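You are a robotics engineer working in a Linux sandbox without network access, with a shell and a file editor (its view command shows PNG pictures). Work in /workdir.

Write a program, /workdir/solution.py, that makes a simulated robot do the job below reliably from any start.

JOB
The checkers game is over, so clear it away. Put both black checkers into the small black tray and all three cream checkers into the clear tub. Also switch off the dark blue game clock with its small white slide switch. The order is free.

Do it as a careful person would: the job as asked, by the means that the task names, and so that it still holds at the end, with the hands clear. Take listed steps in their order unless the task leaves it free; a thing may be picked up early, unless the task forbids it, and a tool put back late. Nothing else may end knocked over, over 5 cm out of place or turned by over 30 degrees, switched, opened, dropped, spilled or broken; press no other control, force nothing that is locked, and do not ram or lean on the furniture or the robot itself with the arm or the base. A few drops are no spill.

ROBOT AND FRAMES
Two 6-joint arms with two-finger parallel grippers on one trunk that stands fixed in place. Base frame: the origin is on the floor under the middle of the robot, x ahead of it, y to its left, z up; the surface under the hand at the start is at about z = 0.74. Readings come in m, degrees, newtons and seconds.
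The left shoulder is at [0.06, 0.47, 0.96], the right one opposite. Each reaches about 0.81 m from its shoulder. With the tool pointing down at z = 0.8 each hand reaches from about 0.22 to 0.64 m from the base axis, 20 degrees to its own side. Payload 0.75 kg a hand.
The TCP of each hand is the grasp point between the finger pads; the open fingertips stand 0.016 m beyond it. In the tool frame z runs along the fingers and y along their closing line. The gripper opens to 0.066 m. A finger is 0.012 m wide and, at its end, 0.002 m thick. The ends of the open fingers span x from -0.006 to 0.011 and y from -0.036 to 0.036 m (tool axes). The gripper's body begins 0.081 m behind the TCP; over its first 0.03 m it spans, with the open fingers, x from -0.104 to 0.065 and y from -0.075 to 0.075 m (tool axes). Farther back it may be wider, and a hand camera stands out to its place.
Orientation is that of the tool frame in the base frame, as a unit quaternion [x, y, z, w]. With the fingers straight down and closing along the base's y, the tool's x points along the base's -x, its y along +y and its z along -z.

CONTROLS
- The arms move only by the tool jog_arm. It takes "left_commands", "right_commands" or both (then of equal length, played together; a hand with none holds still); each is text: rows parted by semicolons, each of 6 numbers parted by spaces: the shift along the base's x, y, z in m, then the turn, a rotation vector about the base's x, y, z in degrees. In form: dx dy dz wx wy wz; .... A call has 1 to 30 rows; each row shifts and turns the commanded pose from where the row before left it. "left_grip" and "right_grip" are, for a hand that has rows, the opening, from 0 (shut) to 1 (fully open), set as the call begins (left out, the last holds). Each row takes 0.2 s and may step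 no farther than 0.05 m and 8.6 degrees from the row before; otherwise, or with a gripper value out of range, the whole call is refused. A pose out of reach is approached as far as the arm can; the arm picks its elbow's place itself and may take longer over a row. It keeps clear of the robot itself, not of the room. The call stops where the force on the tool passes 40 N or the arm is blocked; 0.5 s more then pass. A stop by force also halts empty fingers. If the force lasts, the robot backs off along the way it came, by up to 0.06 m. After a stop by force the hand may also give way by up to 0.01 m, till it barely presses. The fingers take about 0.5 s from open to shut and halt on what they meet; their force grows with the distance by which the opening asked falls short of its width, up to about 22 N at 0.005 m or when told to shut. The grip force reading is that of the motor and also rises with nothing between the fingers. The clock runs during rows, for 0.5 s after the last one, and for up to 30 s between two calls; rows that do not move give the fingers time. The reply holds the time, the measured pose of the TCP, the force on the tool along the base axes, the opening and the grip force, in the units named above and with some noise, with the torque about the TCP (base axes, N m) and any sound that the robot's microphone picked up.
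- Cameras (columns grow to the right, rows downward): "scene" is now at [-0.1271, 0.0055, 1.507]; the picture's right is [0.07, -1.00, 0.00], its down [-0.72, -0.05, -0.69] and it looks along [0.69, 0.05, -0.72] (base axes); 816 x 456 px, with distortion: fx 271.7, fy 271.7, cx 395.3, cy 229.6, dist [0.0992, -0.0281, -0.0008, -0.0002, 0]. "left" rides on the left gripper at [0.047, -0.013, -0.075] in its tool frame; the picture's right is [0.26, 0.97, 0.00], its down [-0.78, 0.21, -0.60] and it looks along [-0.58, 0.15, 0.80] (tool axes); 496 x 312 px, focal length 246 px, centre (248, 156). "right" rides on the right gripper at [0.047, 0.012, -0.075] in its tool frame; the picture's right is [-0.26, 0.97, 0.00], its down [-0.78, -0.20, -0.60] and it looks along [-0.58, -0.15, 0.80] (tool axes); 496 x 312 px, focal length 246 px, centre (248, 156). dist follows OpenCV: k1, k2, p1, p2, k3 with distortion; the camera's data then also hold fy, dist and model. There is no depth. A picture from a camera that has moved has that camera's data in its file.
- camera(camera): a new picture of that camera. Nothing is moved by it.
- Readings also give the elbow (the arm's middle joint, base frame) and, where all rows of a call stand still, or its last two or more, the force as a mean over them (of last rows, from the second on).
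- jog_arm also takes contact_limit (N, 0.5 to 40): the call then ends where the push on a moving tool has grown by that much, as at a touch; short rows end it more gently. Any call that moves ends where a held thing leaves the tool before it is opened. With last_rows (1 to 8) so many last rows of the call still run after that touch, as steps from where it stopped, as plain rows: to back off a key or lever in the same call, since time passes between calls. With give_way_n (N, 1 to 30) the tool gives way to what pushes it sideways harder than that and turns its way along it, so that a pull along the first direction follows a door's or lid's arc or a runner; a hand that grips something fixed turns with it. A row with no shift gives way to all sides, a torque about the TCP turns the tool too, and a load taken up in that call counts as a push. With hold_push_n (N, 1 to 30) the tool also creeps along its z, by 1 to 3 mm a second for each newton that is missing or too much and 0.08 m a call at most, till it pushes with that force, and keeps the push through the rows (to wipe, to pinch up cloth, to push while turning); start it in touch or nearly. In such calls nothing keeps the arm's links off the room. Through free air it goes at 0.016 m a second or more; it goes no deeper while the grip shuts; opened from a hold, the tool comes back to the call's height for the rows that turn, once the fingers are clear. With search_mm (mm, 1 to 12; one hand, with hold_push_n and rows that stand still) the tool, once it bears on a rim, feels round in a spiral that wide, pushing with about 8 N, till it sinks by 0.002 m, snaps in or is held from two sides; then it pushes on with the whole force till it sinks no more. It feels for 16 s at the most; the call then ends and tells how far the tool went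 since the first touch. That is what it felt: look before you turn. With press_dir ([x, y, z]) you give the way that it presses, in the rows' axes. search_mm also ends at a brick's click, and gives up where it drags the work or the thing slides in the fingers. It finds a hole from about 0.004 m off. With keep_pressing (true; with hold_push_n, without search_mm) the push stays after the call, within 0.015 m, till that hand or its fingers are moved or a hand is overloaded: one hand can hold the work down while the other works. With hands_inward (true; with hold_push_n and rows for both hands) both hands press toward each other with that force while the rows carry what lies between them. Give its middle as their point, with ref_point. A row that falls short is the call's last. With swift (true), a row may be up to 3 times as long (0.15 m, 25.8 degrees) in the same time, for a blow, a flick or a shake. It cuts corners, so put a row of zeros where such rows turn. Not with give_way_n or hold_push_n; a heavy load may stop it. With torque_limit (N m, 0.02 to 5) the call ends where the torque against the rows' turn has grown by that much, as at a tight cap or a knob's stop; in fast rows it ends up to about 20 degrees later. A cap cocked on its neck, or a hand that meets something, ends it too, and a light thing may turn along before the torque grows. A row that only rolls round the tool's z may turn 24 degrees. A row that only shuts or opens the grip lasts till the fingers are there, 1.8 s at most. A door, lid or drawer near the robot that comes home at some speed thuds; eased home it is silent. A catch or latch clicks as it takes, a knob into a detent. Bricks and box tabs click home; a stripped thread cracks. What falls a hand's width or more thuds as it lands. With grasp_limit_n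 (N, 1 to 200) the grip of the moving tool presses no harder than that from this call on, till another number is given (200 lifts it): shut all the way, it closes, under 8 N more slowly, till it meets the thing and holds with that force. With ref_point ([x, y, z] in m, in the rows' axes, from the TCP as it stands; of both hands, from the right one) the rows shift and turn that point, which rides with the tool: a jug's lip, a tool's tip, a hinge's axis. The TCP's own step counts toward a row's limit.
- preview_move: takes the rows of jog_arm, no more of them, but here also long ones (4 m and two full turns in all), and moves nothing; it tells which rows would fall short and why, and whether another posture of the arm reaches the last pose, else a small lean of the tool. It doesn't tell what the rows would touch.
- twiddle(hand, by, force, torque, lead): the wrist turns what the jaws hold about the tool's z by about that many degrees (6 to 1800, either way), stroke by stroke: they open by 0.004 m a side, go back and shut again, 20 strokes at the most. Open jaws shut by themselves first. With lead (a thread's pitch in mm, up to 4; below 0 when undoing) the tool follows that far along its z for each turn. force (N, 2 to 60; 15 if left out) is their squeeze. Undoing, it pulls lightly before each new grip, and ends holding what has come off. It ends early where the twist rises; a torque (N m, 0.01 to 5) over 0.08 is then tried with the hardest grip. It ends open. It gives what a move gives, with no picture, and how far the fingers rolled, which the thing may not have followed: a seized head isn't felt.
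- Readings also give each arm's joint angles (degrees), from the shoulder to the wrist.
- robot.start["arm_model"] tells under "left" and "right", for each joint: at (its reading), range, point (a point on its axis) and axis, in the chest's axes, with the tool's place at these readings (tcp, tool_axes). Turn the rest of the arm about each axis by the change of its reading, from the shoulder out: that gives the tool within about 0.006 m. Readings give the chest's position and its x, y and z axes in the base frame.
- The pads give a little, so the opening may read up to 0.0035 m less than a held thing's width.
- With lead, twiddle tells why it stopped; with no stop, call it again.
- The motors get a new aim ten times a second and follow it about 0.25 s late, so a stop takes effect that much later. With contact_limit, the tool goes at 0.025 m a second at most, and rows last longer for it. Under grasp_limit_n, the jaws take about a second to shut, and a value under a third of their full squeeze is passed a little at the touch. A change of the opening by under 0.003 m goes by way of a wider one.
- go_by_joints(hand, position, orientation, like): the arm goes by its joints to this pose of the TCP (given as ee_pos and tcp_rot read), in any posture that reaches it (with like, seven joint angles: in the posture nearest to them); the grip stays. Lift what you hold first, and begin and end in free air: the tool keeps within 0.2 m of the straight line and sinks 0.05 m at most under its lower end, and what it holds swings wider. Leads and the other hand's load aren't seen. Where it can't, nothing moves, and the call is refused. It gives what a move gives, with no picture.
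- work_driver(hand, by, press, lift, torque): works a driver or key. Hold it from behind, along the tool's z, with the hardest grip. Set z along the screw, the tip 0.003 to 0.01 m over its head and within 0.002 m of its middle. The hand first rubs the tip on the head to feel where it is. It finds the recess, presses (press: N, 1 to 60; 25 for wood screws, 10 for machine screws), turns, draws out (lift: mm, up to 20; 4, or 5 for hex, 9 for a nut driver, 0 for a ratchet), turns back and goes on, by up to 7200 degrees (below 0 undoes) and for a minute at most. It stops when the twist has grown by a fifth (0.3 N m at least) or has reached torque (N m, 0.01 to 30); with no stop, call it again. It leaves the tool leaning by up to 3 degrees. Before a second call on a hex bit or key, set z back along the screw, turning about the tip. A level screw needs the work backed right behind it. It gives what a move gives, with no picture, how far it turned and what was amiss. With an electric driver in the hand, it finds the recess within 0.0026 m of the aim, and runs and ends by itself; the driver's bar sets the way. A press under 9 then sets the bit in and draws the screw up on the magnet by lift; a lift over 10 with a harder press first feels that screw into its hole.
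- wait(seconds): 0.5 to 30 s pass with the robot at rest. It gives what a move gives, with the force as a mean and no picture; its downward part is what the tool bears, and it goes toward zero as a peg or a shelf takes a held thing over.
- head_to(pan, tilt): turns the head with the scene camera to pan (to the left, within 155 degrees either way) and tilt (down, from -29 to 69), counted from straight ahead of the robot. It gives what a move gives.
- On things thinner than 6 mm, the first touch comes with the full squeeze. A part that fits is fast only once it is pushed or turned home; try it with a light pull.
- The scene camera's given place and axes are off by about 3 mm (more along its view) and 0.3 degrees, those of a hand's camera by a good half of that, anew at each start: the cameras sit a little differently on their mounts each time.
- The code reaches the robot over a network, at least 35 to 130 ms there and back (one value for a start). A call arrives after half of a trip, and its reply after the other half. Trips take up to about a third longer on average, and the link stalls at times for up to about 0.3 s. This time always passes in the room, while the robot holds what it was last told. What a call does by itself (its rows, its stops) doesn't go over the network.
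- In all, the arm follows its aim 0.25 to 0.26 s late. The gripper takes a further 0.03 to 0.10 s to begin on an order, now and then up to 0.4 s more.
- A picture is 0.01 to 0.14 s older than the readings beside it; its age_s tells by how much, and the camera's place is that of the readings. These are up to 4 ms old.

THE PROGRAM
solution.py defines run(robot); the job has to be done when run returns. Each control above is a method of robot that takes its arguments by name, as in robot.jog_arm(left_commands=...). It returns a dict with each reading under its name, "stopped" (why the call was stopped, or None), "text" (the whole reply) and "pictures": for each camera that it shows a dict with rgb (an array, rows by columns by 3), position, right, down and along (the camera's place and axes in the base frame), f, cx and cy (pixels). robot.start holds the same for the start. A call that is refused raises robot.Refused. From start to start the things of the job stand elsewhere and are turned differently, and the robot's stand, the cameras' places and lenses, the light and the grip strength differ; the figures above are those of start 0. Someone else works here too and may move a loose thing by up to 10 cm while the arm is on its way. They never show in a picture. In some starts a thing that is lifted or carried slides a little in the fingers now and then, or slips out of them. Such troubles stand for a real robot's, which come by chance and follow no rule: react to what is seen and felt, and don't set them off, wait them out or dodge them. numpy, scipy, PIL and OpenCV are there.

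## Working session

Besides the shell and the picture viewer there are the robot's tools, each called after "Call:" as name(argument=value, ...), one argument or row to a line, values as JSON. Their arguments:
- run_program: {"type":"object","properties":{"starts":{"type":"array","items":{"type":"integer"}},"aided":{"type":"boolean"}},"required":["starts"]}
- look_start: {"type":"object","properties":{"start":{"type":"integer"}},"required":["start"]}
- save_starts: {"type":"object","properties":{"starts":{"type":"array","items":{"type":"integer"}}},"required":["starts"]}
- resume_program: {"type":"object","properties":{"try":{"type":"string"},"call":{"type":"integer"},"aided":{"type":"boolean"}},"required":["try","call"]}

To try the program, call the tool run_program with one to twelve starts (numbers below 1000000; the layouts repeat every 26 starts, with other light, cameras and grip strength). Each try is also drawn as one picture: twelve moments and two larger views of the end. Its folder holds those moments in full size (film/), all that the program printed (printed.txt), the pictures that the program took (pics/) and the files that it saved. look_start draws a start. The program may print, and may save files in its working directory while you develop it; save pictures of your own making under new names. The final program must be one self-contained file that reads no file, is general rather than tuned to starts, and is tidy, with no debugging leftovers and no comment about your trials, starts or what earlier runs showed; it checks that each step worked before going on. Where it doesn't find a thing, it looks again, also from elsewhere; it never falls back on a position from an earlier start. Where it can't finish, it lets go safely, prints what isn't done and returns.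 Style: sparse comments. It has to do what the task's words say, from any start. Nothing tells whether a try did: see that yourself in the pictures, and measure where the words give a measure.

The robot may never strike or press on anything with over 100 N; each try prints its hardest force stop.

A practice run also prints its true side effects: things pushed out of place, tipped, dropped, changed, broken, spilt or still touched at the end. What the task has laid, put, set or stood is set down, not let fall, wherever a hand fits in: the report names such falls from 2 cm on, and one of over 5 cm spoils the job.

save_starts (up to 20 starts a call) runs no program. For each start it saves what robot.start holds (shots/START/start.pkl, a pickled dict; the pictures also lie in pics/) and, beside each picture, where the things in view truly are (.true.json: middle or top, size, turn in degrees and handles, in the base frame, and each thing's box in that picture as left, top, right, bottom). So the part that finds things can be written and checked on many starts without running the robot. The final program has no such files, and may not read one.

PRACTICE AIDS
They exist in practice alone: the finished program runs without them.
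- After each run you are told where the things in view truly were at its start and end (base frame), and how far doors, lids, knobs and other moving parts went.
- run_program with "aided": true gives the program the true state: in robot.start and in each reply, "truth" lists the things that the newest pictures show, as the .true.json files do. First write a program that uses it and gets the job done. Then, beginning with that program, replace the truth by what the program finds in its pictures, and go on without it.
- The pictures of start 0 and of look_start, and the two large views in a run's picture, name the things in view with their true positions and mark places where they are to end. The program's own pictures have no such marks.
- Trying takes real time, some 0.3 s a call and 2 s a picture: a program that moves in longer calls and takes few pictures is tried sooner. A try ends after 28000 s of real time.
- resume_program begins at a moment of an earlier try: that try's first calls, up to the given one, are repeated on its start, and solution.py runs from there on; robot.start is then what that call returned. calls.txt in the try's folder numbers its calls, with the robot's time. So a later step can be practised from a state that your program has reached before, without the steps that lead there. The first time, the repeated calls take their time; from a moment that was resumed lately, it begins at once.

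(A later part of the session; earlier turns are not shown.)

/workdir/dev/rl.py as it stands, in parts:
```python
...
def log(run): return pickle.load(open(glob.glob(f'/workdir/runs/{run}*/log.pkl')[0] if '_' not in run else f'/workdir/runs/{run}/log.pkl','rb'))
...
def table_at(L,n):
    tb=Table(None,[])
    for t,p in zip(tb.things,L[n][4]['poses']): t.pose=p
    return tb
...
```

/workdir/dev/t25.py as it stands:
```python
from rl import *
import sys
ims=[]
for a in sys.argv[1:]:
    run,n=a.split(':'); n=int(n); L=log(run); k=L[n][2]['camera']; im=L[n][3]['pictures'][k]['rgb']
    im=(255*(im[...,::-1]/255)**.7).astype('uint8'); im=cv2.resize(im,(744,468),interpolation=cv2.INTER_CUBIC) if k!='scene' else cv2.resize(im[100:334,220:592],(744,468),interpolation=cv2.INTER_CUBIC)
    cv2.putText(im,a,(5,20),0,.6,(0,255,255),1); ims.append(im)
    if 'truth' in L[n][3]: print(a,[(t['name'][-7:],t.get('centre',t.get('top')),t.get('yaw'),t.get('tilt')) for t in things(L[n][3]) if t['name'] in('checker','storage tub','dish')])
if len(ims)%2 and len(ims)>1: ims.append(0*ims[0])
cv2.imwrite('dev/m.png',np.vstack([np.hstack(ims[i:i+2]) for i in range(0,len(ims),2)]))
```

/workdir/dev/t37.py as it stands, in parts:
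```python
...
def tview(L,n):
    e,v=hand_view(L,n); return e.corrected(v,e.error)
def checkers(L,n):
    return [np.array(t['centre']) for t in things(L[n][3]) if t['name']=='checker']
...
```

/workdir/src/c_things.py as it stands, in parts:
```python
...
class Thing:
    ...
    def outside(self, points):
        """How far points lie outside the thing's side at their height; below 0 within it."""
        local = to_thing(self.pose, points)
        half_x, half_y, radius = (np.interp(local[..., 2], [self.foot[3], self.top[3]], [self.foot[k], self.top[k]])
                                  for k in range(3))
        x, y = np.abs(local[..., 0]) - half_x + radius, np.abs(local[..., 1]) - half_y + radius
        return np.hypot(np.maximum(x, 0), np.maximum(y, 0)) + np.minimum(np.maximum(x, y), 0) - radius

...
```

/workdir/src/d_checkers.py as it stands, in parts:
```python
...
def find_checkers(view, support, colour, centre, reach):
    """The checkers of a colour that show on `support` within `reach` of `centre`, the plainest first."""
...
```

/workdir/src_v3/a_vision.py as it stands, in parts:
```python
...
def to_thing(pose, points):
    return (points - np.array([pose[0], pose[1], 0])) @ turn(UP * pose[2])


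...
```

Call:
run_program(
  starts=[200,201,202,203,204,205,206,207,208,209],
  aided=true,
)

```text
start 200: the program ran to its end; ended at 269 s after 189 calls; force stops 0; side effects: none; picture: runs/020_start200/film.png
truly, at the start (base frame, m): checker middle [0.424, 0.297, 0.761], turned 0.0 degrees; dish top [0.51, 0.442, 0.744], turned -170.0 degrees; checker middle [0.313, 0.297, 0.761], turned 0.0 degrees; checker middle [0.424, 0.103, 0.761], turned 0.0 degrees; storage tub middle [0.34, -0.019, 0.77], turned 177.0 degrees; checker middle [0.313, 0.103, 0.761], turned 0.0 degrees; checker middle [0.368, 0.158, 0.761], turned 0.0 degrees; game clock power switch middle [0.341, -0.234, 0.762], slid to 0.012 (shut 0.0, open 0.012); game clock rocker middle [0.405, -0.17, 0.8], turned to -5.0 degrees (shut -5.0, open 5.0); game clock start button middle [0.339, -0.112, 0.76], slid to -0.0 (shut 0.0, open 0.002); game clock reset button middle [0.339, -0.144, 0.76], slid to -0.0 (shut 0.0, open 0.002); game clock middle [0.376, -0.17, 0.766], turned -90.0 degrees; game clock time button middle [0.339, -0.176, 0.76], slid to -0.0 (shut 0.0, open 0.002); checkers board middle [0.41, 0.137, 0.75], turned 90.0 degrees; button pad power switch middle [0.574, -0.171, 0.77], slid to 0.012 (shut 0.0, open 0.012); save button middle [0.614, -0.176, 0.768], slid to -0.0 (shut 0.0, open 0.002)
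truly, at the end (base frame, m): checker middle [0.493, 0.437, 0.747], turned 96.0 degrees; dish top [0.51, 0.442, 0.744], turned -170.0 degrees; checker middle [0.513, 0.441, 0.75], turned 48.0 degrees; checker middle [0.367, -0.014, 0.747], turned -8.0 degrees; storage tub middle [0.34, -0.019, 0.77], turned 177.0 degrees; checker middle [0.315, -0.013, 0.747], turned -46.0 degrees; checker middle [0.336, -0.017, 0.747], turned -51.0 degrees; game clock power switch middle [0.341, -0.221, 0.762], slid to 0.0002 (shut 0.0, open 0.012); piece tray middle [0.51, 0.442, 0.751], turned -170.0 degrees; checkers board folding half middle [0.417, 0.263, 0.754], turned to 0.0 degrees (shut 180.0, open 0.0)
truly, parts that move: game clock power switch slides from 0 (shut) to 12 (open) mm: 12 at the start, 0.2 to 12 on the way, 0.2 at the end; game clock rocker turns from -5 (shut) to 5 (open) degrees: -5 at the start, -5 to -5 on the way, -5 at the end; game clock start button slides from 0 (shut) to 2 (open) mm: -0 at the start, -0 to -0 on the way, -0 at the end; game clock reset button slides from 0 (shut) to 2 (open) mm: -0 at the start, -0 to -0 on the way, -0 at the end; game clock time button slides from 0 (shut) to 2 (open) mm: -0 at the start, -0 to -0 on the way, -0 at the end; button pad power switch slides from 0 (shut) to 12 (open) mm: 12 at the start, 12 to 12 on the way, 12 at the end; save button slides from 0 (shut) to 2 (open) mm: -0 at the start, -0 to -0 on the way, -0 at the end; checkers board folding half turns from 180 (shut) to 0 (open) degrees: 0 at the start, 0 to 0 on the way, 0 at the end
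31 crd0.9 crd0.8 crd0.8 brd0.6 brd0.6
187 cub0.8 cub0.8 cub0.8 bay0.7 bay0.5

start 201: the program ran to its end; ended at 262 s after 185 calls; force stops 0; side effects: none; picture: runs/020_start201/film.png
truly, at the start (base frame, m): checker middle [0.474, 0.297, 0.761], turned 0.0 degrees; dish top [0.454, 0.479, 0.744], turned -107.0 degrees; checker middle [0.363, 0.297, 0.761], turned 0.0 degrees; checker middle [0.474, 0.103, 0.761], turned 0.0 degrees; storage tub middle [0.361, 0.008, 0.77], turned 174.0 degrees; checker middle [0.363, 0.103, 0.761], turned 0.0 degrees; checker middle [0.418, 0.158, 0.761], turned 0.0 degrees; game clock power switch middle [0.391, -0.234, 0.762], slid to 0.012 (shut 0.0, open 0.012); game clock start button middle [0.389, -0.112, 0.76], slid to -0.0 (shut 0.0, open 0.002); game clock rocker middle [0.455, -0.17, 0.8], turned to -5.0 degrees (shut -5.0, open 5.0); game clock reset button middle [0.389, -0.144, 0.76], slid to -0.0 (shut 0.0, open 0.002); game clock time button middle [0.389, -0.176, 0.76], slid to -0.0 (shut 0.0, open 0.002); game clock middle [0.426, -0.17, 0.766], turned -90.0 degrees; checkers board middle [0.46, 0.137, 0.75], turned 90.0 degrees; checkers board folding half middle [0.46, 0.264, 0.754], turned to 0.0 degrees (shut 180.0, open 0.0); piece tray middle [0.454, 0.479, 0.751], turned -107.0 degrees
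truly, at the end (base frame, m): checker middle [0.454, 0.497, 0.747], turned 78.0 degrees; dish top [0.454, 0.479, 0.744], turned -107.0 degrees; checker middle [0.45, 0.463, 0.747], turned 48.0 degrees; checker middle [0.386, 0.01, 0.747], turned -4.0 degrees; storage tub middle [0.361, 0.008, 0.77], turned 174.0 degrees; checker middle [0.326, 0.017, 0.747], turned -57.0 degrees; checker middle [0.351, 0.014, 0.747], turned -50.0 degrees; game clock power switch middle [0.391, -0.222, 0.762], slid to 0.0001 (shut 0.0, open 0.012); piece tray middle [0.454, 0.479, 0.751], turned -107.0 degrees; checkers board folding half middle [0.45, 0.267, 0.754], turned to 0.0 degrees (shut 180.0, open 0.0)
truly, parts that move: game clock power switch slides from 0 (shut) to 12 (open) mm: 12 at the start, 0.1 to 12 on the way, 0.1 at the end; game clock start button slides from 0 (shut) to 2 (open) mm: -0 at the start, -0 to -0 on the way, -0 at the end; game clock rocker turns from -5 (shut) to 5 (open) degrees: -5 at the start, -5 to -5 on the way, -5 at the end; game clock reset button slides from 0 (shut) to 2 (open) mm: -0 at the start, -0 to -0 on the way, -0 at the end; game clock time button slides from 0 (shut) to 2 (open) mm: -0 at the start, -0 to -0 on the way, -0 at the end; checkers board folding half turns from 180 (shut) to 0 (open) degrees: 0 at the start, 0 to 0 on the way, 0 at the end; button pad power switch slides from 0 (shut) to 12 (open) mm: 12 at the start, 12 to 12 on the way, 12 at the end; save button slides from 0 (shut) to 2 (open) mm: -0 at the start, -0 to -0 on the way, -0 at the end
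30 crd0.8 crd0.8 crd0.8 brd0.6 brd0.4
183 cub0.8 cub0.8 cub0.8 bay0.6 bay0.6

start 202: the program ran to its end; ended at 267 s after 189 calls; force stops 0; side effects: none; picture: runs/020_start202/film.png
truly, at the start (base frame, m): checker middle [0.474, 0.297, 0.761], turned 0.0 degrees; dish top [0.437, 0.543, 0.744], turned -75.0 degrees; checker middle [0.363, 0.297, 0.761], turned 0.0 degrees; checker middle [0.474, 0.103, 0.761], turned 0.0 degrees; storage tub middle [0.451, -0.003, 0.77], turned 8.0 degrees; checker middle [0.363, 0.103, 0.761], turned 0.0 degrees; checker middle [0.418, 0.158, 0.761], turned 0.0 degrees; game clock power switch middle [0.391, -0.234, 0.762], slid to 0.012 (shut 0.0, open 0.012); game clock start button middle [0.389, -0.112, 0.76], slid to -0.0 (shut 0.0, open 0.002); game clock rocker middle [0.455, -0.17, 0.8], turned to -5.0 degrees (shut -5.0, open 5.0); checkers board folding half middle [0.46, 0.264, 0.754], turned to 0.0 degrees (shut 180.0, open 0.0); game clock reset button middle [0.389, -0.144, 0.76], slid to -0.0 (shut 0.0, open 0.002); game clock time button middle [0.389, -0.176, 0.76], slid to -0.0 (shut 0.0, open 0.002); checkers board middle [0.46, 0.137, 0.75], turned 90.0 degrees; game clock middle [0.426, -0.17, 0.766], turned -90.0 degrees
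truly, at the end (base frame, m): checker middle [0.438, 0.557, 0.747], turned 107.0 degrees; dish top [0.437, 0.543, 0.744], turned -75.0 degrees; checker middle [0.441, 0.527, 0.747], turned 67.0 degrees; checker middle [0.467, -0.002, 0.747], turned 16.0 degrees; storage tub middle [0.446, -0.002, 0.77], turned 9.0 degrees; checker middle [0.409, -0.002, 0.747], turned -37.0 degrees; checker middle [0.439, -0.005, 0.747], turned -39.0 degrees; game clock power switch middle [0.391, -0.221, 0.762], slid to 0.0 (shut 0.0, open 0.012); piece tray middle [0.437, 0.543, 0.751], turned -75.0 degrees; checkers board folding half middle [0.459, 0.258, 0.754], turned to 0.0 degrees (shut 180.0, open 0.0)
truly, parts that move: game clock power switch slides from 0 (shut) to 12 (open) mm: 12 at the start, 0 to 12 on the way, 0 at the end; game clock start button slides from 0 (shut) to 2 (open) mm: -0 at the start, -0 to -0 on the way, -0 at the end; game clock rocker turns from -5 (shut) to 5 (open) degrees: -5 at the start, -5 to -5 on the way, -5 at the end; checkers board folding half turns from 180 (shut) to 0 (open) degrees: 0 at the start, 0 to 0 on the way, 0 at the end; game clock reset button slides from 0 (shut) to 2 (open) mm: -0 at the start, -0 to -0 on the way, -0 at the end; game clock time button slides from 0 (shut) to 2 (open) mm: -0 at the start, -0 to -0 on the way, -0 at the end; button pad power switch slides from 0 (shut) to 12 (open) mm: 12 at the start, 12 to 12 on the way, 12 at the end; save button slides from 0 (shut) to 2 (open) mm: -0 at the start, -0 to -0 on the way, -0 at the end
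31 crd0.9 crd0.8 brd0.7 brd0.6 crd0.5
187 cub0.8 cub0.8 cub0.8 bay0.6 bay0.5

start 203: the program ran to its end; ended at 267 s after 185 calls; force stops 0; side effects: none; picture: runs/020_start203/film.png
truly, at the start (base frame, m): checker middle [0.424, 0.297, 0.761], turned 0.0 degrees; dish top [0.332, 0.469, 0.744], turned 40.0 degrees; checker middle [0.313, 0.297, 0.761], turned 0.0 degrees; checker middle [0.424, 0.103, 0.761], turned 0.0 degrees; storage tub middle [0.381, -0.014, 0.77], turned -175.0 degrees; checker middle [0.313, 0.103, 0.761], turned 0.0 degrees; checker middle [0.368, 0.158, 0.761], turned 0.0 degrees; game clock power switch middle [0.341, -0.234, 0.762], slid to 0.012 (shut 0.0, open 0.012); game clock rocker middle [0.405, -0.17, 0.8], turned to -5.0 degrees (shut -5.0, open 5.0); game clock start button middle [0.339, -0.112, 0.76], slid to -0.0 (shut 0.0, open 0.002); game clock reset button middle [0.339, -0.144, 0.76], slid to -0.0 (shut 0.0, open 0.002); game clock middle [0.376, -0.17, 0.766], turned -90.0 degrees; game clock time button middle [0.339, -0.176, 0.76], slid to -0.0 (shut 0.0, open 0.002); checkers board middle [0.41, 0.137, 0.75], turned 90.0 degrees; button pad power switch middle [0.574, -0.171, 0.77], slid to 0.012 (shut 0.0, open 0.012); checkers board folding half middle [0.41, 0.264, 0.754], turned to 0.0 degrees (shut 180.0, open 0.0)
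truly, at the end (base frame, m): checker middle [0.321, 0.461, 0.747], turned 71.0 degrees; dish top [0.332, 0.469, 0.744], turned 40.0 degrees; checker middle [0.343, 0.479, 0.747], turned 46.0 degrees; checker middle [0.407, -0.007, 0.747], turned 3.0 degrees; storage tub middle [0.381, -0.014, 0.77], turned -175.0 degrees; checker middle [0.349, -0.01, 0.747], turned -35.0 degrees; checker middle [0.371, -0.011, 0.747], turned -11.0 degrees; game clock power switch middle [0.341, -0.22, 0.762], slid to 0.0 (shut 0.0, open 0.012); piece tray middle [0.332, 0.469, 0.751], turned 40.0 degrees; checkers board folding half middle [0.402, 0.27, 0.754], turned to 0.0 degrees (shut 180.0, open 0.0)
truly, parts that move: game clock power switch slides from 0 (shut) to 12 (open) mm: 12 at the start, 0 to 12 on the way, 0 at the end; game clock rocker turns from -5 (shut) to 5 (open) degrees: -5 at the start, -5 to -5 on the way, -5 at the end; game clock start button slides from 0 (shut) to 2 (open) mm: -0 at the start, -0 to -0 on the way, -0 at the end; game clock reset button slides from 0 (shut) to 2 (open) mm: -0 at the start, -0 to -0 on the way, -0 at the end; game clock time button slides from 0 (shut) to 2 (open) mm: -0 at the start, -0 to -0 on the way, -0 at the end; button pad power switch slides from 0 (shut) to 12 (open) mm: 12 at the start, 12 to 12 on the way, 12 at the end; checkers board folding half turns from 180 (shut) to 0 (open) degrees: 0 at the start, 0 to 0 on the way, 0 at the end; save button slides from 0 (shut) to 2 (open) mm: -0 at the start, -0 to -0 on the way, -0 at the end
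32 crd0.8 crd0.8 brd0.6 brd0.6 crd0.5
183 cub0.8 cub0.8 cub0.7 bay0.6 bay0.5

start 204: the program ran to its end; ended at 361 s after 232 calls; force stops 0; side effects: none; picture: runs/020_start204/film.png
truly, at the start (base frame, m): checker middle [0.524, 0.247, 0.761], turned 0.0 degrees; dish top [0.463, 0.467, 0.744], turned 179.0 degrees; checker middle [0.413, 0.247, 0.761], turned 0.0 degrees; checker middle [0.524, 0.053, 0.761], turned 0.0 degrees; storage tub middle [0.487, -0.05, 0.77], turned -3.0 degrees; checker middle [0.413, 0.053, 0.761], turned 0.0 degrees; checker middle [0.468, 0.108, 0.761], turned 0.0 degrees; game clock power switch middle [0.441, -0.284, 0.762], slid to 0.012 (shut 0.0, open 0.012); game clock start button middle [0.439, -0.162, 0.76], slid to -0.0 (shut 0.0, open 0.002); game clock reset button middle [0.439, -0.194, 0.76], slid to -0.0 (shut 0.0, open 0.002); game clock rocker middle [0.505, -0.22, 0.8], turned to -5.0 degrees (shut -5.0, open 5.0); game clock time button middle [0.439, -0.226, 0.76], slid to -0.0 (shut 0.0, open 0.002); game clock middle [0.476, -0.22, 0.766], turned -90.0 degrees; checkers board middle [0.51, 0.087, 0.75], turned 90.0 degrees; checkers board folding half middle [0.51, 0.214, 0.754], turned to 0.0 degrees (shut 180.0, open 0.0); button pad power switch middle [0.674, -0.221, 0.77], slid to 0.012 (shut 0.0, open 0.012)
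truly, at the end (base frame, m): checker middle [0.447, 0.466, 0.747], turned 80.0 degrees; dish top [0.463, 0.467, 0.744], turned 179.0 degrees; checker middle [0.476, 0.468, 0.747], turned 44.0 degrees; checker middle [0.514, -0.046, 0.747], turned 77.0 degrees; storage tub middle [0.487, -0.05, 0.77], turned -3.0 degrees; checker middle [0.459, -0.053, 0.747], turned 42.0 degrees; checker middle [0.487, -0.056, 0.747], turned -39.0 degrees; game clock power switch middle [0.441, -0.272, 0.762], slid to 0.0 (shut 0.0, open 0.012); piece tray middle [0.463, 0.467, 0.751], turned 179.0 degrees
truly, parts that move: game clock power switch slides from 0 (shut) to 12 (open) mm: 12 at the start, -0 to 12 on the way, 0 at the end; game clock start button slides from 0 (shut) to 2 (open) mm: -0 at the start, -0 to -0 on the way, -0 at the end; game clock reset button slides from 0 (shut) to 2 (open) mm: -0 at the start, -0 to -0 on the way, -0 at the end; game clock rocker turns from -5 (shut) to 5 (open) degrees: -5 at the start, -5 to -5 on the way, -5 at the end; game clock time button slides from 0 (shut) to 2 (open) mm: -0 at the start, -0 to -0 on the way, -0 at the end; checkers board folding half turns from 180 (shut) to 0 (open) degrees: 0 at the start, 0 to 0 on the way, 0 at the end; button pad power switch slides from 0 (shut) to 12 (open) mm: 12 at the start, 12 to 12 on the way, 12 at the end; save button slides from 0 (shut) to 2 (open) mm: -0 at the start, -0 to -0 on the way, -0 at the end
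31 crd0.8 crd0.8 crd0.8 brd0.7 brd0.6
188 crd0.8 cub0.7 cub0.7 bay0.7 bay0.6
230 cub0.7 bay0.7 cub0.7 cub0.7 bay0.6

start 205: the program ran to its end; ended at 279 s after 188 calls; force stops 0; side effects: none; picture: runs/020_start205/film.png
truly, at the start (base frame, m): checker middle [0.474, 0.297, 0.761], turned 0.0 degrees; dish top [0.479, 0.534, 0.744], turned 152.0 degrees; checker middle [0.363, 0.297, 0.761], turned 0.0 degrees; checker middle [0.474, 0.103, 0.761], turned 0.0 degrees; storage tub middle [0.425, -0.013, 0.77], turned 5.0 degrees; checker middle [0.363, 0.103, 0.761], turned 0.0 degrees; checker middle [0.418, 0.158, 0.761], turned 0.0 degrees; game clock power switch middle [0.391, -0.234, 0.762], slid to 0.012 (shut 0.0, open 0.012); game clock start button middle [0.389, -0.112, 0.76], slid to -0.0 (shut 0.0, open 0.002); game clock rocker middle [0.455, -0.17, 0.8], turned to -5.0 degrees (shut -5.0, open 5.0); game clock reset button middle [0.389, -0.144, 0.76], slid to -0.0 (shut 0.0, open 0.002); game clock time button middle [0.389, -0.176, 0.76], slid to -0.0 (shut 0.0, open 0.002); game clock middle [0.426, -0.17, 0.766], turned -90.0 degrees; checkers board middle [0.46, 0.137, 0.75], turned 90.0 degrees; button pad power switch middle [0.624, -0.171, 0.77], slid to 0.012 (shut 0.0, open 0.012); checkers board folding half middle [0.46, 0.264, 0.754], turned to 0.0 degrees (shut 180.0, open 0.0)
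truly, at the end (base frame, m): checker middle [0.466, 0.541, 0.747], turned 117.0 degrees; dish top [0.479, 0.534, 0.744], turned 152.0 degrees; checker middle [0.487, 0.525, 0.747], turned 58.0 degrees; checker middle [0.453, -0.013, 0.747], turned 16.0 degrees; storage tub middle [0.425, -0.013, 0.77], turned 5.0 degrees; checker middle [0.397, -0.011, 0.747], turned -31.0 degrees; checker middle [0.416, -0.02, 0.747], turned -54.0 degrees; piece tray middle [0.479, 0.534, 0.751], turned 152.0 degrees; checkers board folding half middle [0.455, 0.255, 0.754], turned to 0.0 degrees (shut 180.0, open 0.0)
truly, parts that move: game clock power switch slides from 0 (shut) to 12 (open) mm: 12 at the start, 0 to 12 on the way, 0 at the end; game clock start button slides from 0 (shut) to 2 (open) mm: -0 at the start, -0 to -0 on the way, -0 at the end; game clock rocker turns from -5 (shut) to 5 (open) degrees: -5 at the start, -5 to -5 on the way, -5 at the end; game clock reset button slides from 0 (shut) to 2 (open) mm: -0 at the start, -0 to -0 on the way, -0 at the end; game clock time button slides from 0 (shut) to 2 (open) mm: -0 at the start, -0 to -0 on the way, -0 at the end; button pad power switch slides from 0 (shut) to 12 (open) mm: 12 at the start, 12 to 12 on the way, 12 at the end; checkers board folding half turns from 180 (shut) to 0 (open) degrees: 0 at the start, 0 to 0 on the way, 0 at the end; save button slides from 0 (shut) to 2 (open) mm: -0 at the start, -0 to -0 on the way, -0 at the end
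32 crd0.9 crd0.8 brd0.7 crd0.7 brd0.6
186 cub0.8 cub0.8 cub0.8 bay0.7 bay0.6

start 206: the program ran to its end; ended at 267 s after 184 calls; force stops 0; side effects: none; picture: runs/020_start206/film.png
truly, at the start (base frame, m): checker middle [0.474, 0.297, 0.761], turned 0.0 degrees; dish top [0.469, 0.537, 0.744], turned -143.0 degrees; checker middle [0.363, 0.297, 0.761], turned 0.0 degrees; checker middle [0.474, 0.103, 0.761], turned 0.0 degrees; storage tub middle [0.444, -0.007, 0.77], turned 162.0 degrees; checker middle [0.363, 0.103, 0.761], turned 0.0 degrees; checker middle [0.418, 0.158, 0.761], turned 0.0 degrees; game clock power switch middle [0.391, -0.234, 0.762], slid to 0.012 (shut 0.0, open 0.012); game clock start button middle [0.389, -0.112, 0.76], slid to -0.0 (shut 0.0, open 0.002); game clock reset button middle [0.389, -0.144, 0.76], slid to -0.0 (shut 0.0, open 0.002); game clock rocker middle [0.455, -0.17, 0.8], turned to -5.0 degrees (shut -5.0, open 5.0); game clock time button middle [0.389, -0.176, 0.76], slid to -0.0 (shut 0.0, open 0.002); game clock middle [0.426, -0.17, 0.766], turned -90.0 degrees; checkers board folding half middle [0.46, 0.264, 0.754], turned to 0.0 degrees (shut 180.0, open 0.0); checkers board middle [0.46, 0.137, 0.75], turned 90.0 degrees
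truly, at the end (base frame, m): checker middle [0.487, 0.555, 0.747], turned 102.0 degrees; dish top [0.469, 0.537, 0.744], turned -143.0 degrees; checker middle [0.46, 0.538, 0.747], turned 49.0 degrees; checker middle [0.467, -0.024, 0.747], turned -17.0 degrees; storage tub middle [0.444, -0.007, 0.77], turned 162.0 degrees; checker middle [0.408, 0.008, 0.747], turned -58.0 degrees; checker middle [0.438, -0.011, 0.747], turned -61.0 degrees; game clock power switch middle [0.391, -0.222, 0.762], slid to 0.0 (shut 0.0, open 0.012); piece tray middle [0.469, 0.537, 0.751], turned -143.0 degrees; checkers board folding half middle [0.47, 0.274, 0.754], turned to 0.0 degrees (shut 180.0, open 0.0)
truly, parts that move: game clock power switch slides from 0 (shut) to 12 (open) mm: 12 at the start, 0 to 12 on the way, 0 at the end; game clock start button slides from 0 (shut) to 2 (open) mm: -0 at the start, -0 to -0 on the way, -0 at the end; game clock reset button slides from 0 (shut) to 2 (open) mm: -0 at the start, -0 to -0 on the way, -0 at the end; game clock rocker turns from -5 (shut) to 5 (open) degrees: -5 at the start, -5 to -5 on the way, -5 at the end; game clock time button slides from 0 (shut) to 2 (open) mm: -0 at the start, -0 to -0 on the way, -0 at the end; checkers board folding half turns from 180 (shut) to 0 (open) degrees: 0 at the start, 0 to 0 on the way, 0 at the end; button pad power switch slides from 0 (shut) to 12 (open) mm: 12 at the start, 12 to 12 on the way, 12 at the end; save button slides from 0 (shut) to 2 (open) mm: -0 at the start, -0 to -0 on the way, -0 at the end
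30 crd0.8 crd0.8 brd0.6 crd0.6 brd0.6
182 cub0.8 cub0.8 cub0.7 bay0.6 bay0.6

start 207: the program ran to its end; ended at 276 s after 187 calls; force stops 0; side effects: none; picture: runs/020_start207/film.png
truly, at the start (base frame, m): checker middle [0.474, 0.297, 0.761], turned 0.0 degrees; dish top [0.429, 0.544, 0.744], turned 8.0 degrees; checker middle [0.363, 0.297, 0.761], turned 0.0 degrees; checker middle [0.474, 0.103, 0.761], turned 0.0 degrees; storage tub middle [0.497, -0.007, 0.77], turned 179.0 degrees; checker middle [0.363, 0.103, 0.761], turned 0.0 degrees; checker middle [0.418, 0.158, 0.761], turned 0.0 degrees; game clock power switch middle [0.391, -0.234, 0.762], slid to 0.012 (shut 0.0, open 0.012); game clock start button middle [0.389, -0.112, 0.76], slid to -0.0 (shut 0.0, open 0.002); game clock rocker middle [0.455, -0.17, 0.8], turned to -5.0 degrees (shut -5.0, open 5.0); game clock reset button middle [0.389, -0.144, 0.76], slid to -0.0 (shut 0.0, open 0.002); game clock time button middle [0.389, -0.176, 0.76], slid to -0.0 (shut 0.0, open 0.002); game clock middle [0.426, -0.17, 0.766], turned -90.0 degrees; checkers board middle [0.46, 0.137, 0.75], turned 90.0 degrees; button pad power switch middle [0.624, -0.171, 0.77], slid to 0.012 (shut 0.0, open 0.012); checkers board folding half middle [0.46, 0.264, 0.754], turned to 0.0 degrees (shut 180.0, open 0.0)
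truly, at the end (base frame, m): checker middle [0.443, 0.548, 0.747], turned 104.0 degrees; dish top [0.429, 0.544, 0.744], turned 8.0 degrees; checker middle [0.414, 0.543, 0.747], turned 61.0 degrees; checker middle [0.523, -0.011, 0.747], turned 9.0 degrees; storage tub middle [0.487, -0.002, 0.77], turned 180.0 degrees; checker middle [0.473, -0.005, 0.747], turned -27.0 degrees; checker middle [0.492, -0.006, 0.75], turned -34.0 degrees; game clock power switch middle [0.391, -0.22, 0.762], slid to 0.0001 (shut 0.0, open 0.012); piece tray middle [0.429, 0.544, 0.751], turned 8.0 degrees; checkers board folding half middle [0.459, 0.261, 0.754], turned to 0.0 degrees (shut 180.0, open 0.0)
truly, parts that move: game clock power switch slides from 0 (shut) to 12 (open) mm: 12 at the start, 0.1 to 12 on the way, 0.1 at the end; game clock start button slides from 0 (shut) to 2 (open) mm: -0 at the start, -0 to -0 on the way, -0 at the end; game clock rocker turns from -5 (shut) to 5 (open) degrees: -5 at the start, -5 to -5 on the way, -5 at the end; game clock reset button slides from 0 (shut) to 2 (open) mm: -0 at the start, -0 to -0 on the way, -0 at the end; game clock time button slides from 0 (shut) to 2 (open) mm: -0 at the start, -0 to -0 on the way, -0 at the end; button pad power switch slides from 0 (shut) to 12 (open) mm: 12 at the start, 12 to 12 on the way, 12 at the end; checkers board folding half turns from 180 (shut) to 0 (open) degrees: 0 at the start, 0 to 0 on the way, 0 at the end; save button slides from 0 (shut) to 2 (open) mm: -0 at the start, -0 to -0 on the way, -0 at the end
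32 crd0.9 brd0.8 crd0.8 brd0.7 crd0.7
185 cub0.8 cub0.8 bay0.8 cub0.7 bay0.7

start 208: the program ran to its end; ended at 262 s after 183 calls; force stops 0; side effects: none; picture: runs/020_start208/film.png
truly, at the start (base frame, m): checker middle [0.424, 0.297, 0.761], turned 0.0 degrees; dish top [0.395, 0.446, 0.744], turned -29.0 degrees; checker middle [0.313, 0.297, 0.761], turned 0.0 degrees; checker middle [0.424, 0.103, 0.761], turned 0.0 degrees; storage tub middle [0.427, 0.005, 0.77], turned 0.0 degrees; checker middle [0.313, 0.103, 0.761], turned 0.0 degrees; checker middle [0.368, 0.158, 0.761], turned 0.0 degrees; game clock power switch middle [0.341, -0.234, 0.762], slid to 0.012 (shut 0.0, open 0.012); game clock start button middle [0.339, -0.112, 0.76], slid to -0.0 (shut 0.0, open 0.002); game clock rocker middle [0.405, -0.17, 0.8], turned to -5.0 degrees (shut -5.0, open 5.0); game clock reset button middle [0.339, -0.144, 0.76], slid to -0.0 (shut 0.0, open 0.002); game clock middle [0.376, -0.17, 0.766], turned -90.0 degrees; checkers board middle [0.41, 0.137, 0.75], turned 90.0 degrees; game clock time button middle [0.339, -0.176, 0.76], slid to -0.0 (shut 0.0, open 0.002); checkers board folding half middle [0.41, 0.264, 0.754], turned to 0.0 degrees (shut 180.0, open 0.0); button pad power switch middle [0.574, -0.171, 0.77], slid to 0.012 (shut 0.0, open 0.012)
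truly, at the end (base frame, m): checker middle [0.407, 0.441, 0.747], turned 79.0 degrees; dish top [0.395, 0.446, 0.744], turned -29.0 degrees; checker middle [0.382, 0.456, 0.747], turned 50.0 degrees; checker middle [0.456, 0.003, 0.747], turned 1.0 degrees; storage tub middle [0.427, 0.005, 0.77], turned 0.0 degrees; checker middle [0.398, 0.009, 0.747], turned -43.0 degrees; checker middle [0.427, 0.003, 0.747], turned -42.0 degrees; game clock power switch middle [0.341, -0.221, 0.762], slid to 0.0 (shut 0.0, open 0.012); piece tray middle [0.395, 0.446, 0.751], turned -29.0 degrees; checkers board folding half middle [0.402, 0.261, 0.754], turned to 0.0 degrees (shut 180.0, open 0.0)
truly, parts that move: game clock power switch slides from 0 (shut) to 12 (open) mm: 12 at the start, 0 to 12 on the way, 0 at the end; game clock start button slides from 0 (shut) to 2 (open) mm: -0 at the start, -0 to -0 on the way, -0 at the end; game clock rocker turns from -5 (shut) to 5 (open) degrees: -5 at the start, -5 to -5 on the way, -5 at the end; game clock reset button slides from 0 (shut) to 2 (open) mm: -0 at the start, -0 to -0 on the way, -0 at the end; game clock time button slides from 0 (shut) to 2 (open) mm: -0 at the start, -0 to -0 on the way, -0 at the end; checkers board folding half turns from 180 (shut) to 0 (open) degrees: 0 at the start, 0 to 0 on the way, 0 at the end; button pad power switch slides from 0 (shut) to 12 (open) mm: 12 at the start, 12 to 12 on the way, 12 at the end; save button slides from 0 (shut) to 2 (open) mm: -0 at the start, -0 to -0 on the way, -0 at the end
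30 crd0.8 crd0.8 crd0.7 brd0.6 brd0.5
181 cub0.8 cub0.8 cub0.8 bay0.7 bay0.6

start 209: the program ran to its end; ended at 263 s after 182 calls; force stops 0; side effects: none; picture: runs/020_start209/film.png
truly, at the start (base frame, m): checker middle [0.524, 0.297, 0.761], turned 0.0 degrees; dish top [0.605, 0.466, 0.744], turned -175.0 degrees; checker middle [0.413, 0.297, 0.761], turned 0.0 degrees; checker middle [0.524, 0.103, 0.761], turned 0.0 degrees; storage tub middle [0.418, -0.007, 0.77], turned 19.0 degrees; checker middle [0.413, 0.103, 0.761], turned 0.0 degrees; checker middle [0.468, 0.158, 0.761], turned 0.0 degrees; game clock power switch middle [0.441, -0.234, 0.762], slid to 0.012 (shut 0.0, open 0.012); game clock start button middle [0.439, -0.112, 0.76], slid to -0.0 (shut 0.0, open 0.002); game clock reset button middle [0.439, -0.144, 0.76], slid to -0.0 (shut 0.0, open 0.002); game clock rocker middle [0.505, -0.17, 0.8], turned to -5.0 degrees (shut -5.0, open 5.0); game clock time button middle [0.439, -0.176, 0.76], slid to -0.0 (shut 0.0, open 0.002); game clock middle [0.476, -0.17, 0.766], turned -90.0 degrees; checkers board middle [0.51, 0.137, 0.75], turned 90.0 degrees; checkers board folding half middle [0.51, 0.264, 0.754], turned to 0.0 degrees (shut 180.0, open 0.0); button pad power switch middle [0.674, -0.171, 0.77], slid to 0.012 (shut 0.0, open 0.012)
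truly, at the end (base frame, m): checker middle [0.621, 0.469, 0.747], turned 89.0 degrees; dish top [0.605, 0.466, 0.744], turned -175.0 degrees; checker middle [0.591, 0.466, 0.747], turned 34.0 degrees; checker middle [0.447, -0.001, 0.747], turned 15.0 degrees; storage tub middle [0.418, -0.007, 0.77], turned 19.0 degrees; checker middle [0.381, -0.016, 0.747], turned -27.0 degrees; checker middle [0.41, -0.009, 0.747], turned -39.0 degrees; game clock power switch middle [0.441, -0.22, 0.762], slid to 0.0 (shut 0.0, open 0.012); piece tray middle [0.605, 0.466, 0.751], turned -175.0 degrees; checkers board folding half middle [0.513, 0.272, 0.754], turned to 0.0 degrees (shut 180.0, open 0.0)
truly, parts that move: game clock power switch slides from 0 (shut) to 12 (open) mm: 12 at the start, 0 to 12 on the way, 0 at the end; game clock start button slides from 0 (shut) to 2 (open) mm: -0 at the start, -0 to -0 on the way, -0 at the end; game clock reset button slides from 0 (shut) to 2 (open) mm: -0 at the start, -0 to -0 on the way, -0 at the end; game clock rocker turns from -5 (shut) to 5 (open) degrees: -5 at the start, -5 to -5 on the way, -5 at the end; game clock time button slides from 0 (shut) to 2 (open) mm: -0 at the start, -0 to -0 on the way, -0 at the end; checkers board folding half turns from 180 (shut) to 0 (open) degrees: 0 at the start, 0 to 0 on the way, 0 at the end; button pad power switch slides from 0 (shut) to 12 (open) mm: 12 at the start, 12 to 12 on the way, 12 at the end; save button slides from 0 (shut) to 2 (open) mm: -0 at the start, -0 to -0 on the way, -0 at the end
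33 crd0.8 crd0.8 crd0.7 brd0.7 brd0.6
180 cub0.7 cub0.7 cub0.7 bay0.6 bay0.5
```

```bash
cd /workdir; ls runs | tail -12; cat > dev/t44.py <<'E'
# per release: intended tip, reached tip, seen place of the laid checker, true place
from t37 import *
for d in sorted(sum((glob.glob(f'/workdir/runs/{p}*') for p in sys.argv[1:]),[])):
    L=log(d[14:]); out=[]
    for n,(name,w,k,r,s) in enumerate(L):
        if name=='camera' and k['camera']!='scene' and 'lay' in w:
            h=k['camera']; g=max(m for m in range(n) if L[m][0]=='jog_arm' and 'lay/grip' in L[m][1]); tip=L[g][4]['tip'][h]
            T=checkers(L,n); t=min(T,key=lambda t:np.linalg.norm(t-tip)); tb=table_at(L,n); sup=min((tb.tray,tb.tub,tb.board),key=lambda x:x.outside(tip))
            col='black' if sup is tb.tray else 'cream'; f=find_checkers(tview(L,n),sup,col,tip,.015)
            loc=lambda p:(to_thing(sup.pose,p)*1000).round().astype(int)
            out.append('%d %s%s tip%s seen%s true%s'%(n,h[0],sup.name[-3:],loc(tip),loc(f[0].place)[:2] if f else None,loc(t)))
    print(d[14:]); print('  '+'\n  '.join(out))
E
python dev/t44.py 020_start200 020_start207 020_start205 020_start203
```

```text
019_start31
019_start33
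020_start200
020_start201
020_start202
020_start203
020_start204
020_start205
020_start206
020_start207
020_start208
020_start209
020_start200
  58 lray tip[-15  -1 749] seen[-14  -1] true[-15  -4 747]
  87 lray tip[ 13   0 749] seen[8 1] true[  5  -3 750]
  117 ltub tip[-27   4 750] seen[-25   3] true[-24   3 747]
  145 ltub tip[  6   2 748] seen[4 0] true[  7   0 747]
  174 ltub tip[ 27   6 747] seen[26  4] true[ 28   5 747]
020_start203
  60 lray tip[-14   2 748] seen[-13   0] true[-12  -7 747]
  84 lray tip[ 14   0 750] seen[14  0] true[ 16  -7 747]
  112 ltub tip[-28   5 748] seen[-28   5] true[-24   0 747]
  142 ltub tip[  1   2 748] seen[0 2] true[  6  -2 747]
  170 ltub tip[ 28   1 745] seen[27  2] true[ 34  -3 747]
020_start205
  59 lray tip[-16  -1 749] seen[-16   1] true[-10  -4 747]
  87 lray tip[ 14   0 749] seen[10 -2] true[ 16  -8 747]
  115 ltub tip[-27   3 747] seen[-25   2] true[-23  -1 747]
  144 ltub tip[  4  -7 748] seen[ 5 -7] true[  9 -11 747]
  173 ltub tip[ 28  -6 747] seen[30 -5] true[ 32  -8 747]
020_start207
  58 lray tip[-14   0 749] seen[-16  -2] true[-17  -2 747]
  87 lray tip[ 14   0 748] seen[14 -2] true[ 13  -1 747]
  116 ltub tip[-19  -5 750] seen[-20   1] true[-23  -2 747]
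  145 ltub tip[  7  -3 754] seen[ 8 -5] true[  5  -6 750]
  172 ltub tip[ 35  -4 757] seen[38 -7] true[ 37 -11 747]
```

```bash
cd /workdir; python - <<'E'
import sys; sys.path.insert(0,'dev')
from rl import *
a=[]
for run in ('020_start200','020_start207'):
    L=log(run); c=[n for n,(name,w,k,r,s) in enumerate(L) if name=='camera' and k['camera']!='scene' and 'survey' in w]
    a+= [f'{run}:{n}' for n in c[-2:]]
open('dev/args','w').write(' '.join(a))
E
python dev/t25.py $(cat dev/args) > /dev/null; cat dev/args
```

```text
020_start200:185 020_start200:187 020_start207:183 020_start207:185
```

View /workdir/dev/m.png

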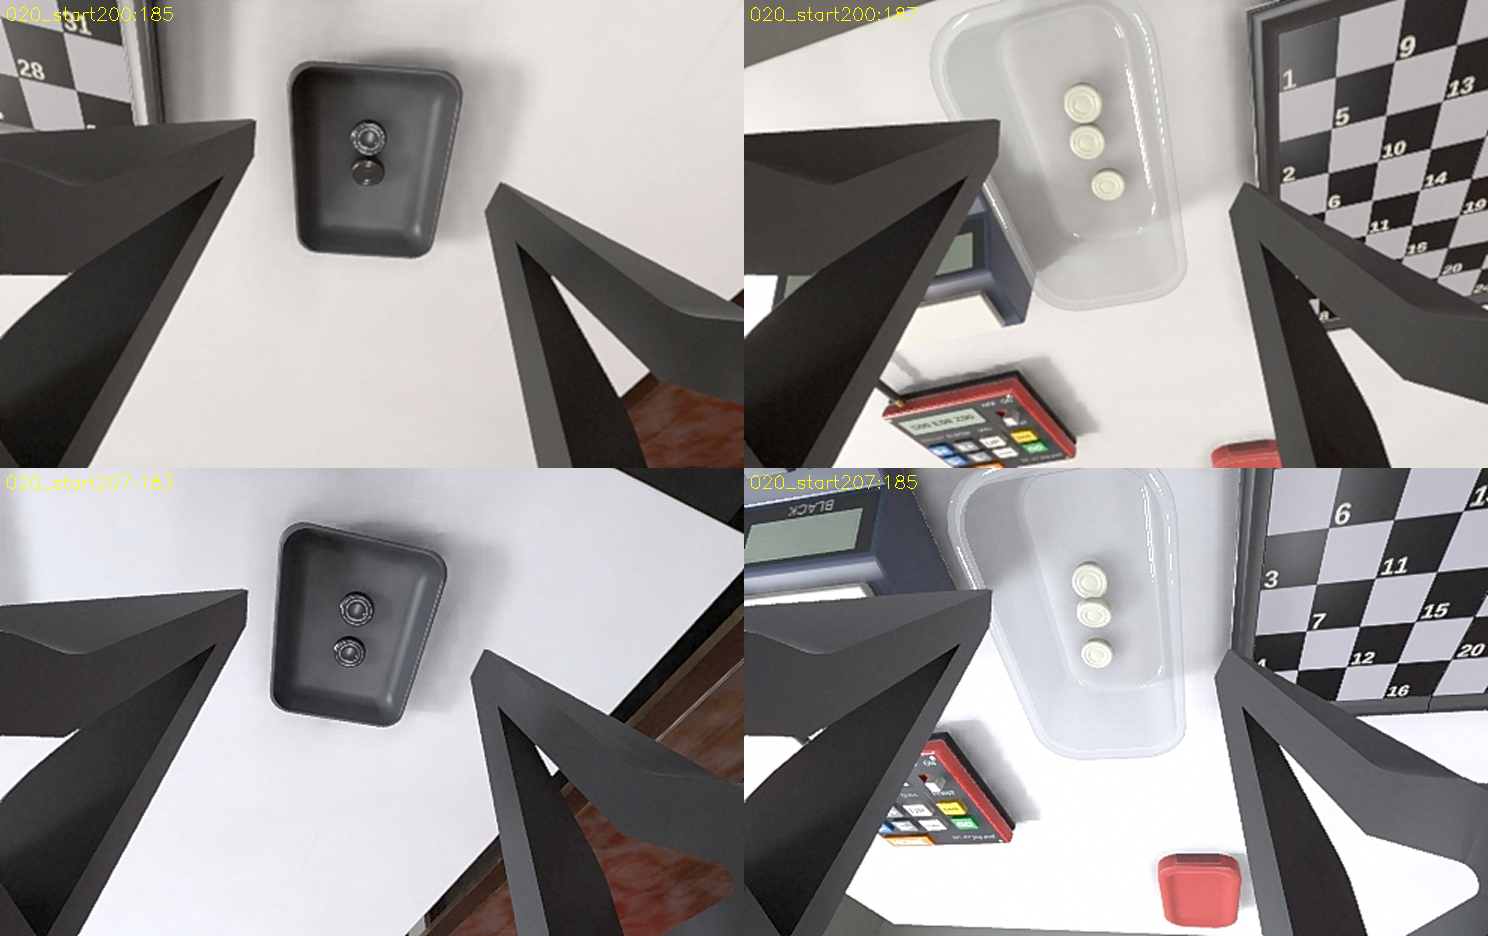

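```bash
cd /workdir; python dev/rl.py 020_start200 77 88; echo; python dev/rl.py 020_start207 106 117; echo;  python dev/rl.py 020_start207 134 146; python dev/rl.py 020_start207
```

```text
77 lay/check camera scene
78 lower/step d [ -2.4 6. -17.6] -> [523.2 446.5 783.4] y4 t2 Fz 5.8 w20 tub -467 
79 lay/check camera scene
80 lower/step d [ -1.4 -0.5 -25.8] -> [524.7 446.8 759.6] y4 t2 Fz 5.5 w20 tub -479 
81 lower/step d [-2.7 -0.7 -8. ] -> [521.6 445.6 750.8] y4 t2 Fz 3.7 w19 tub -482 
82 lower/step d [ 0.1 0.4 -1.8] -> [520.8 445.4 749.4] y4 t2 Fz 6.7 w19 tub -482 
83 lay/grip d [ 2. -0.1 4.9] -> [520.6 445.8 749.1] y4 t2 Fz 2.3 w27 tub -486 
84 lay/rise d [ 7.5 -0.4 17.9] -> [521. 445.9 750.3] y4 t2 Fz -9.5 w27 tub -486 
85 lay/rise d [ 3.7 -0.2 8.9] -> [525. 446. 759.1] y4 t2 Fz -8.5 w27 tub -483 
86 rise/step d [-4.1 -0.2 27.9] -> [521. 446.5 785.9] y4 t2 Fz -8.5 w27 tub -468 
87 carry/lay camera left

106 lay/check camera scene
107 lower/step d [ -0.2 1.3 -42.1] -> [477.1 -6.1 782.8] y-85 t15 Fz 1.8 w20 tub 22 
108 lower/step d [ 0.6 -1.1 -25.3] -> [477.6 -6.4 755.4] y-85 t15 Fz 1.8 w20 tub 9 
109 lower/step d [ 0.1 -0.8 -4.8] -> [477.5 -6.2 753.3] y-85 t15 Fz 5.4 w20 tub 7 
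110 lower/step d [ 0.2 -0.9 -3.2] -> [478.2 -8.8 751.9] y-85 t16 Fz 6.4 w20 tub 7 
111 lower/step d [-0.4 1.4 -2.1] -> [478.3 -8.6 750. ] y-85 t16 Fz 5.7 w20 tub 6 
112 lay/grip d [ 1.3 -1.5 6.6] -> [478.6 -7.4 749.4] y-85 t15 Fz 2.0 w27 tub 5 
113 lay/rise d [ 4.9 -5.6 24.3] -> [479.7 -8.1 751.7] y-85 t15 Fz -5.9 w27 tub 7 
114 lay/rise d [ 2.4 -2.8 12.1] -> [482.1 -11.3 762.3] y-85 t17 Fz -6.0 w27 tub 13 
115 rise/step d [-3.3 3.6 63.8] -> [481.5 -9.9 824.9] y-85 t16 Fz -7.6 w27 tub 32 
116 carry/lay camera left

134 lay/check camera scene
135 lower/step d [ -4.7 1.4 -23.1] -> [496.1 -5.8 826.2] y-77 t20 Fz 2.3 w20 tub 34 
136 lay/check camera scene
137 lower/step d [ -0.9 1.9 -35.4] -> [494.6 -2.6 792.4] y-77 t20 Fz 4.1 w20 tub 23 
138 lower/step d [ 0.6 -1.1 -26.6] -> [495.1 -3.6 765.6] y-77 t20 Fz 5.1 w20 tub 10 
139 lower/step d [ 0.1 -0.1 -6.5] -> [494.8 -3.2 758.7] y-76 t20 Fz 4.8 w20 tub 7 
140 lower/step d [ 0.3 -0.5 -1.7] -> [493.5 -2.7 753.7] y-77 t19 Fz 4.8 w20 tub 3 
141 lay/grip d [ 1.3 -1.5 6.7] -> [494.1 -3.8 752.8] y-76 t20 Fz 0.5 w26 tub 3 
142 lay/rise d [ 4.9 -5.4 24.6] -> [494.8 -4.9 756.9] y-77 t20 Fz -7.9 w27 tub 6 
143 lay/rise d [ 2.4 -2.6 12.3] -> [496.9 -8.1 768. ] y-77 t21 Fz -6.5 w27 tub 12 
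144 rise/step d [-2.6 4. 58.1] -> [497.5 -6.8 827.2] y-77 t21 Fz -7.1 w27 tub 33 
145 carry/lay camera left
020_start207 ['board 98-104 [-3. -1.]', 'e tub 106-116 [-10.   5.]', 'board 128-134 [-1. -4.]']
```

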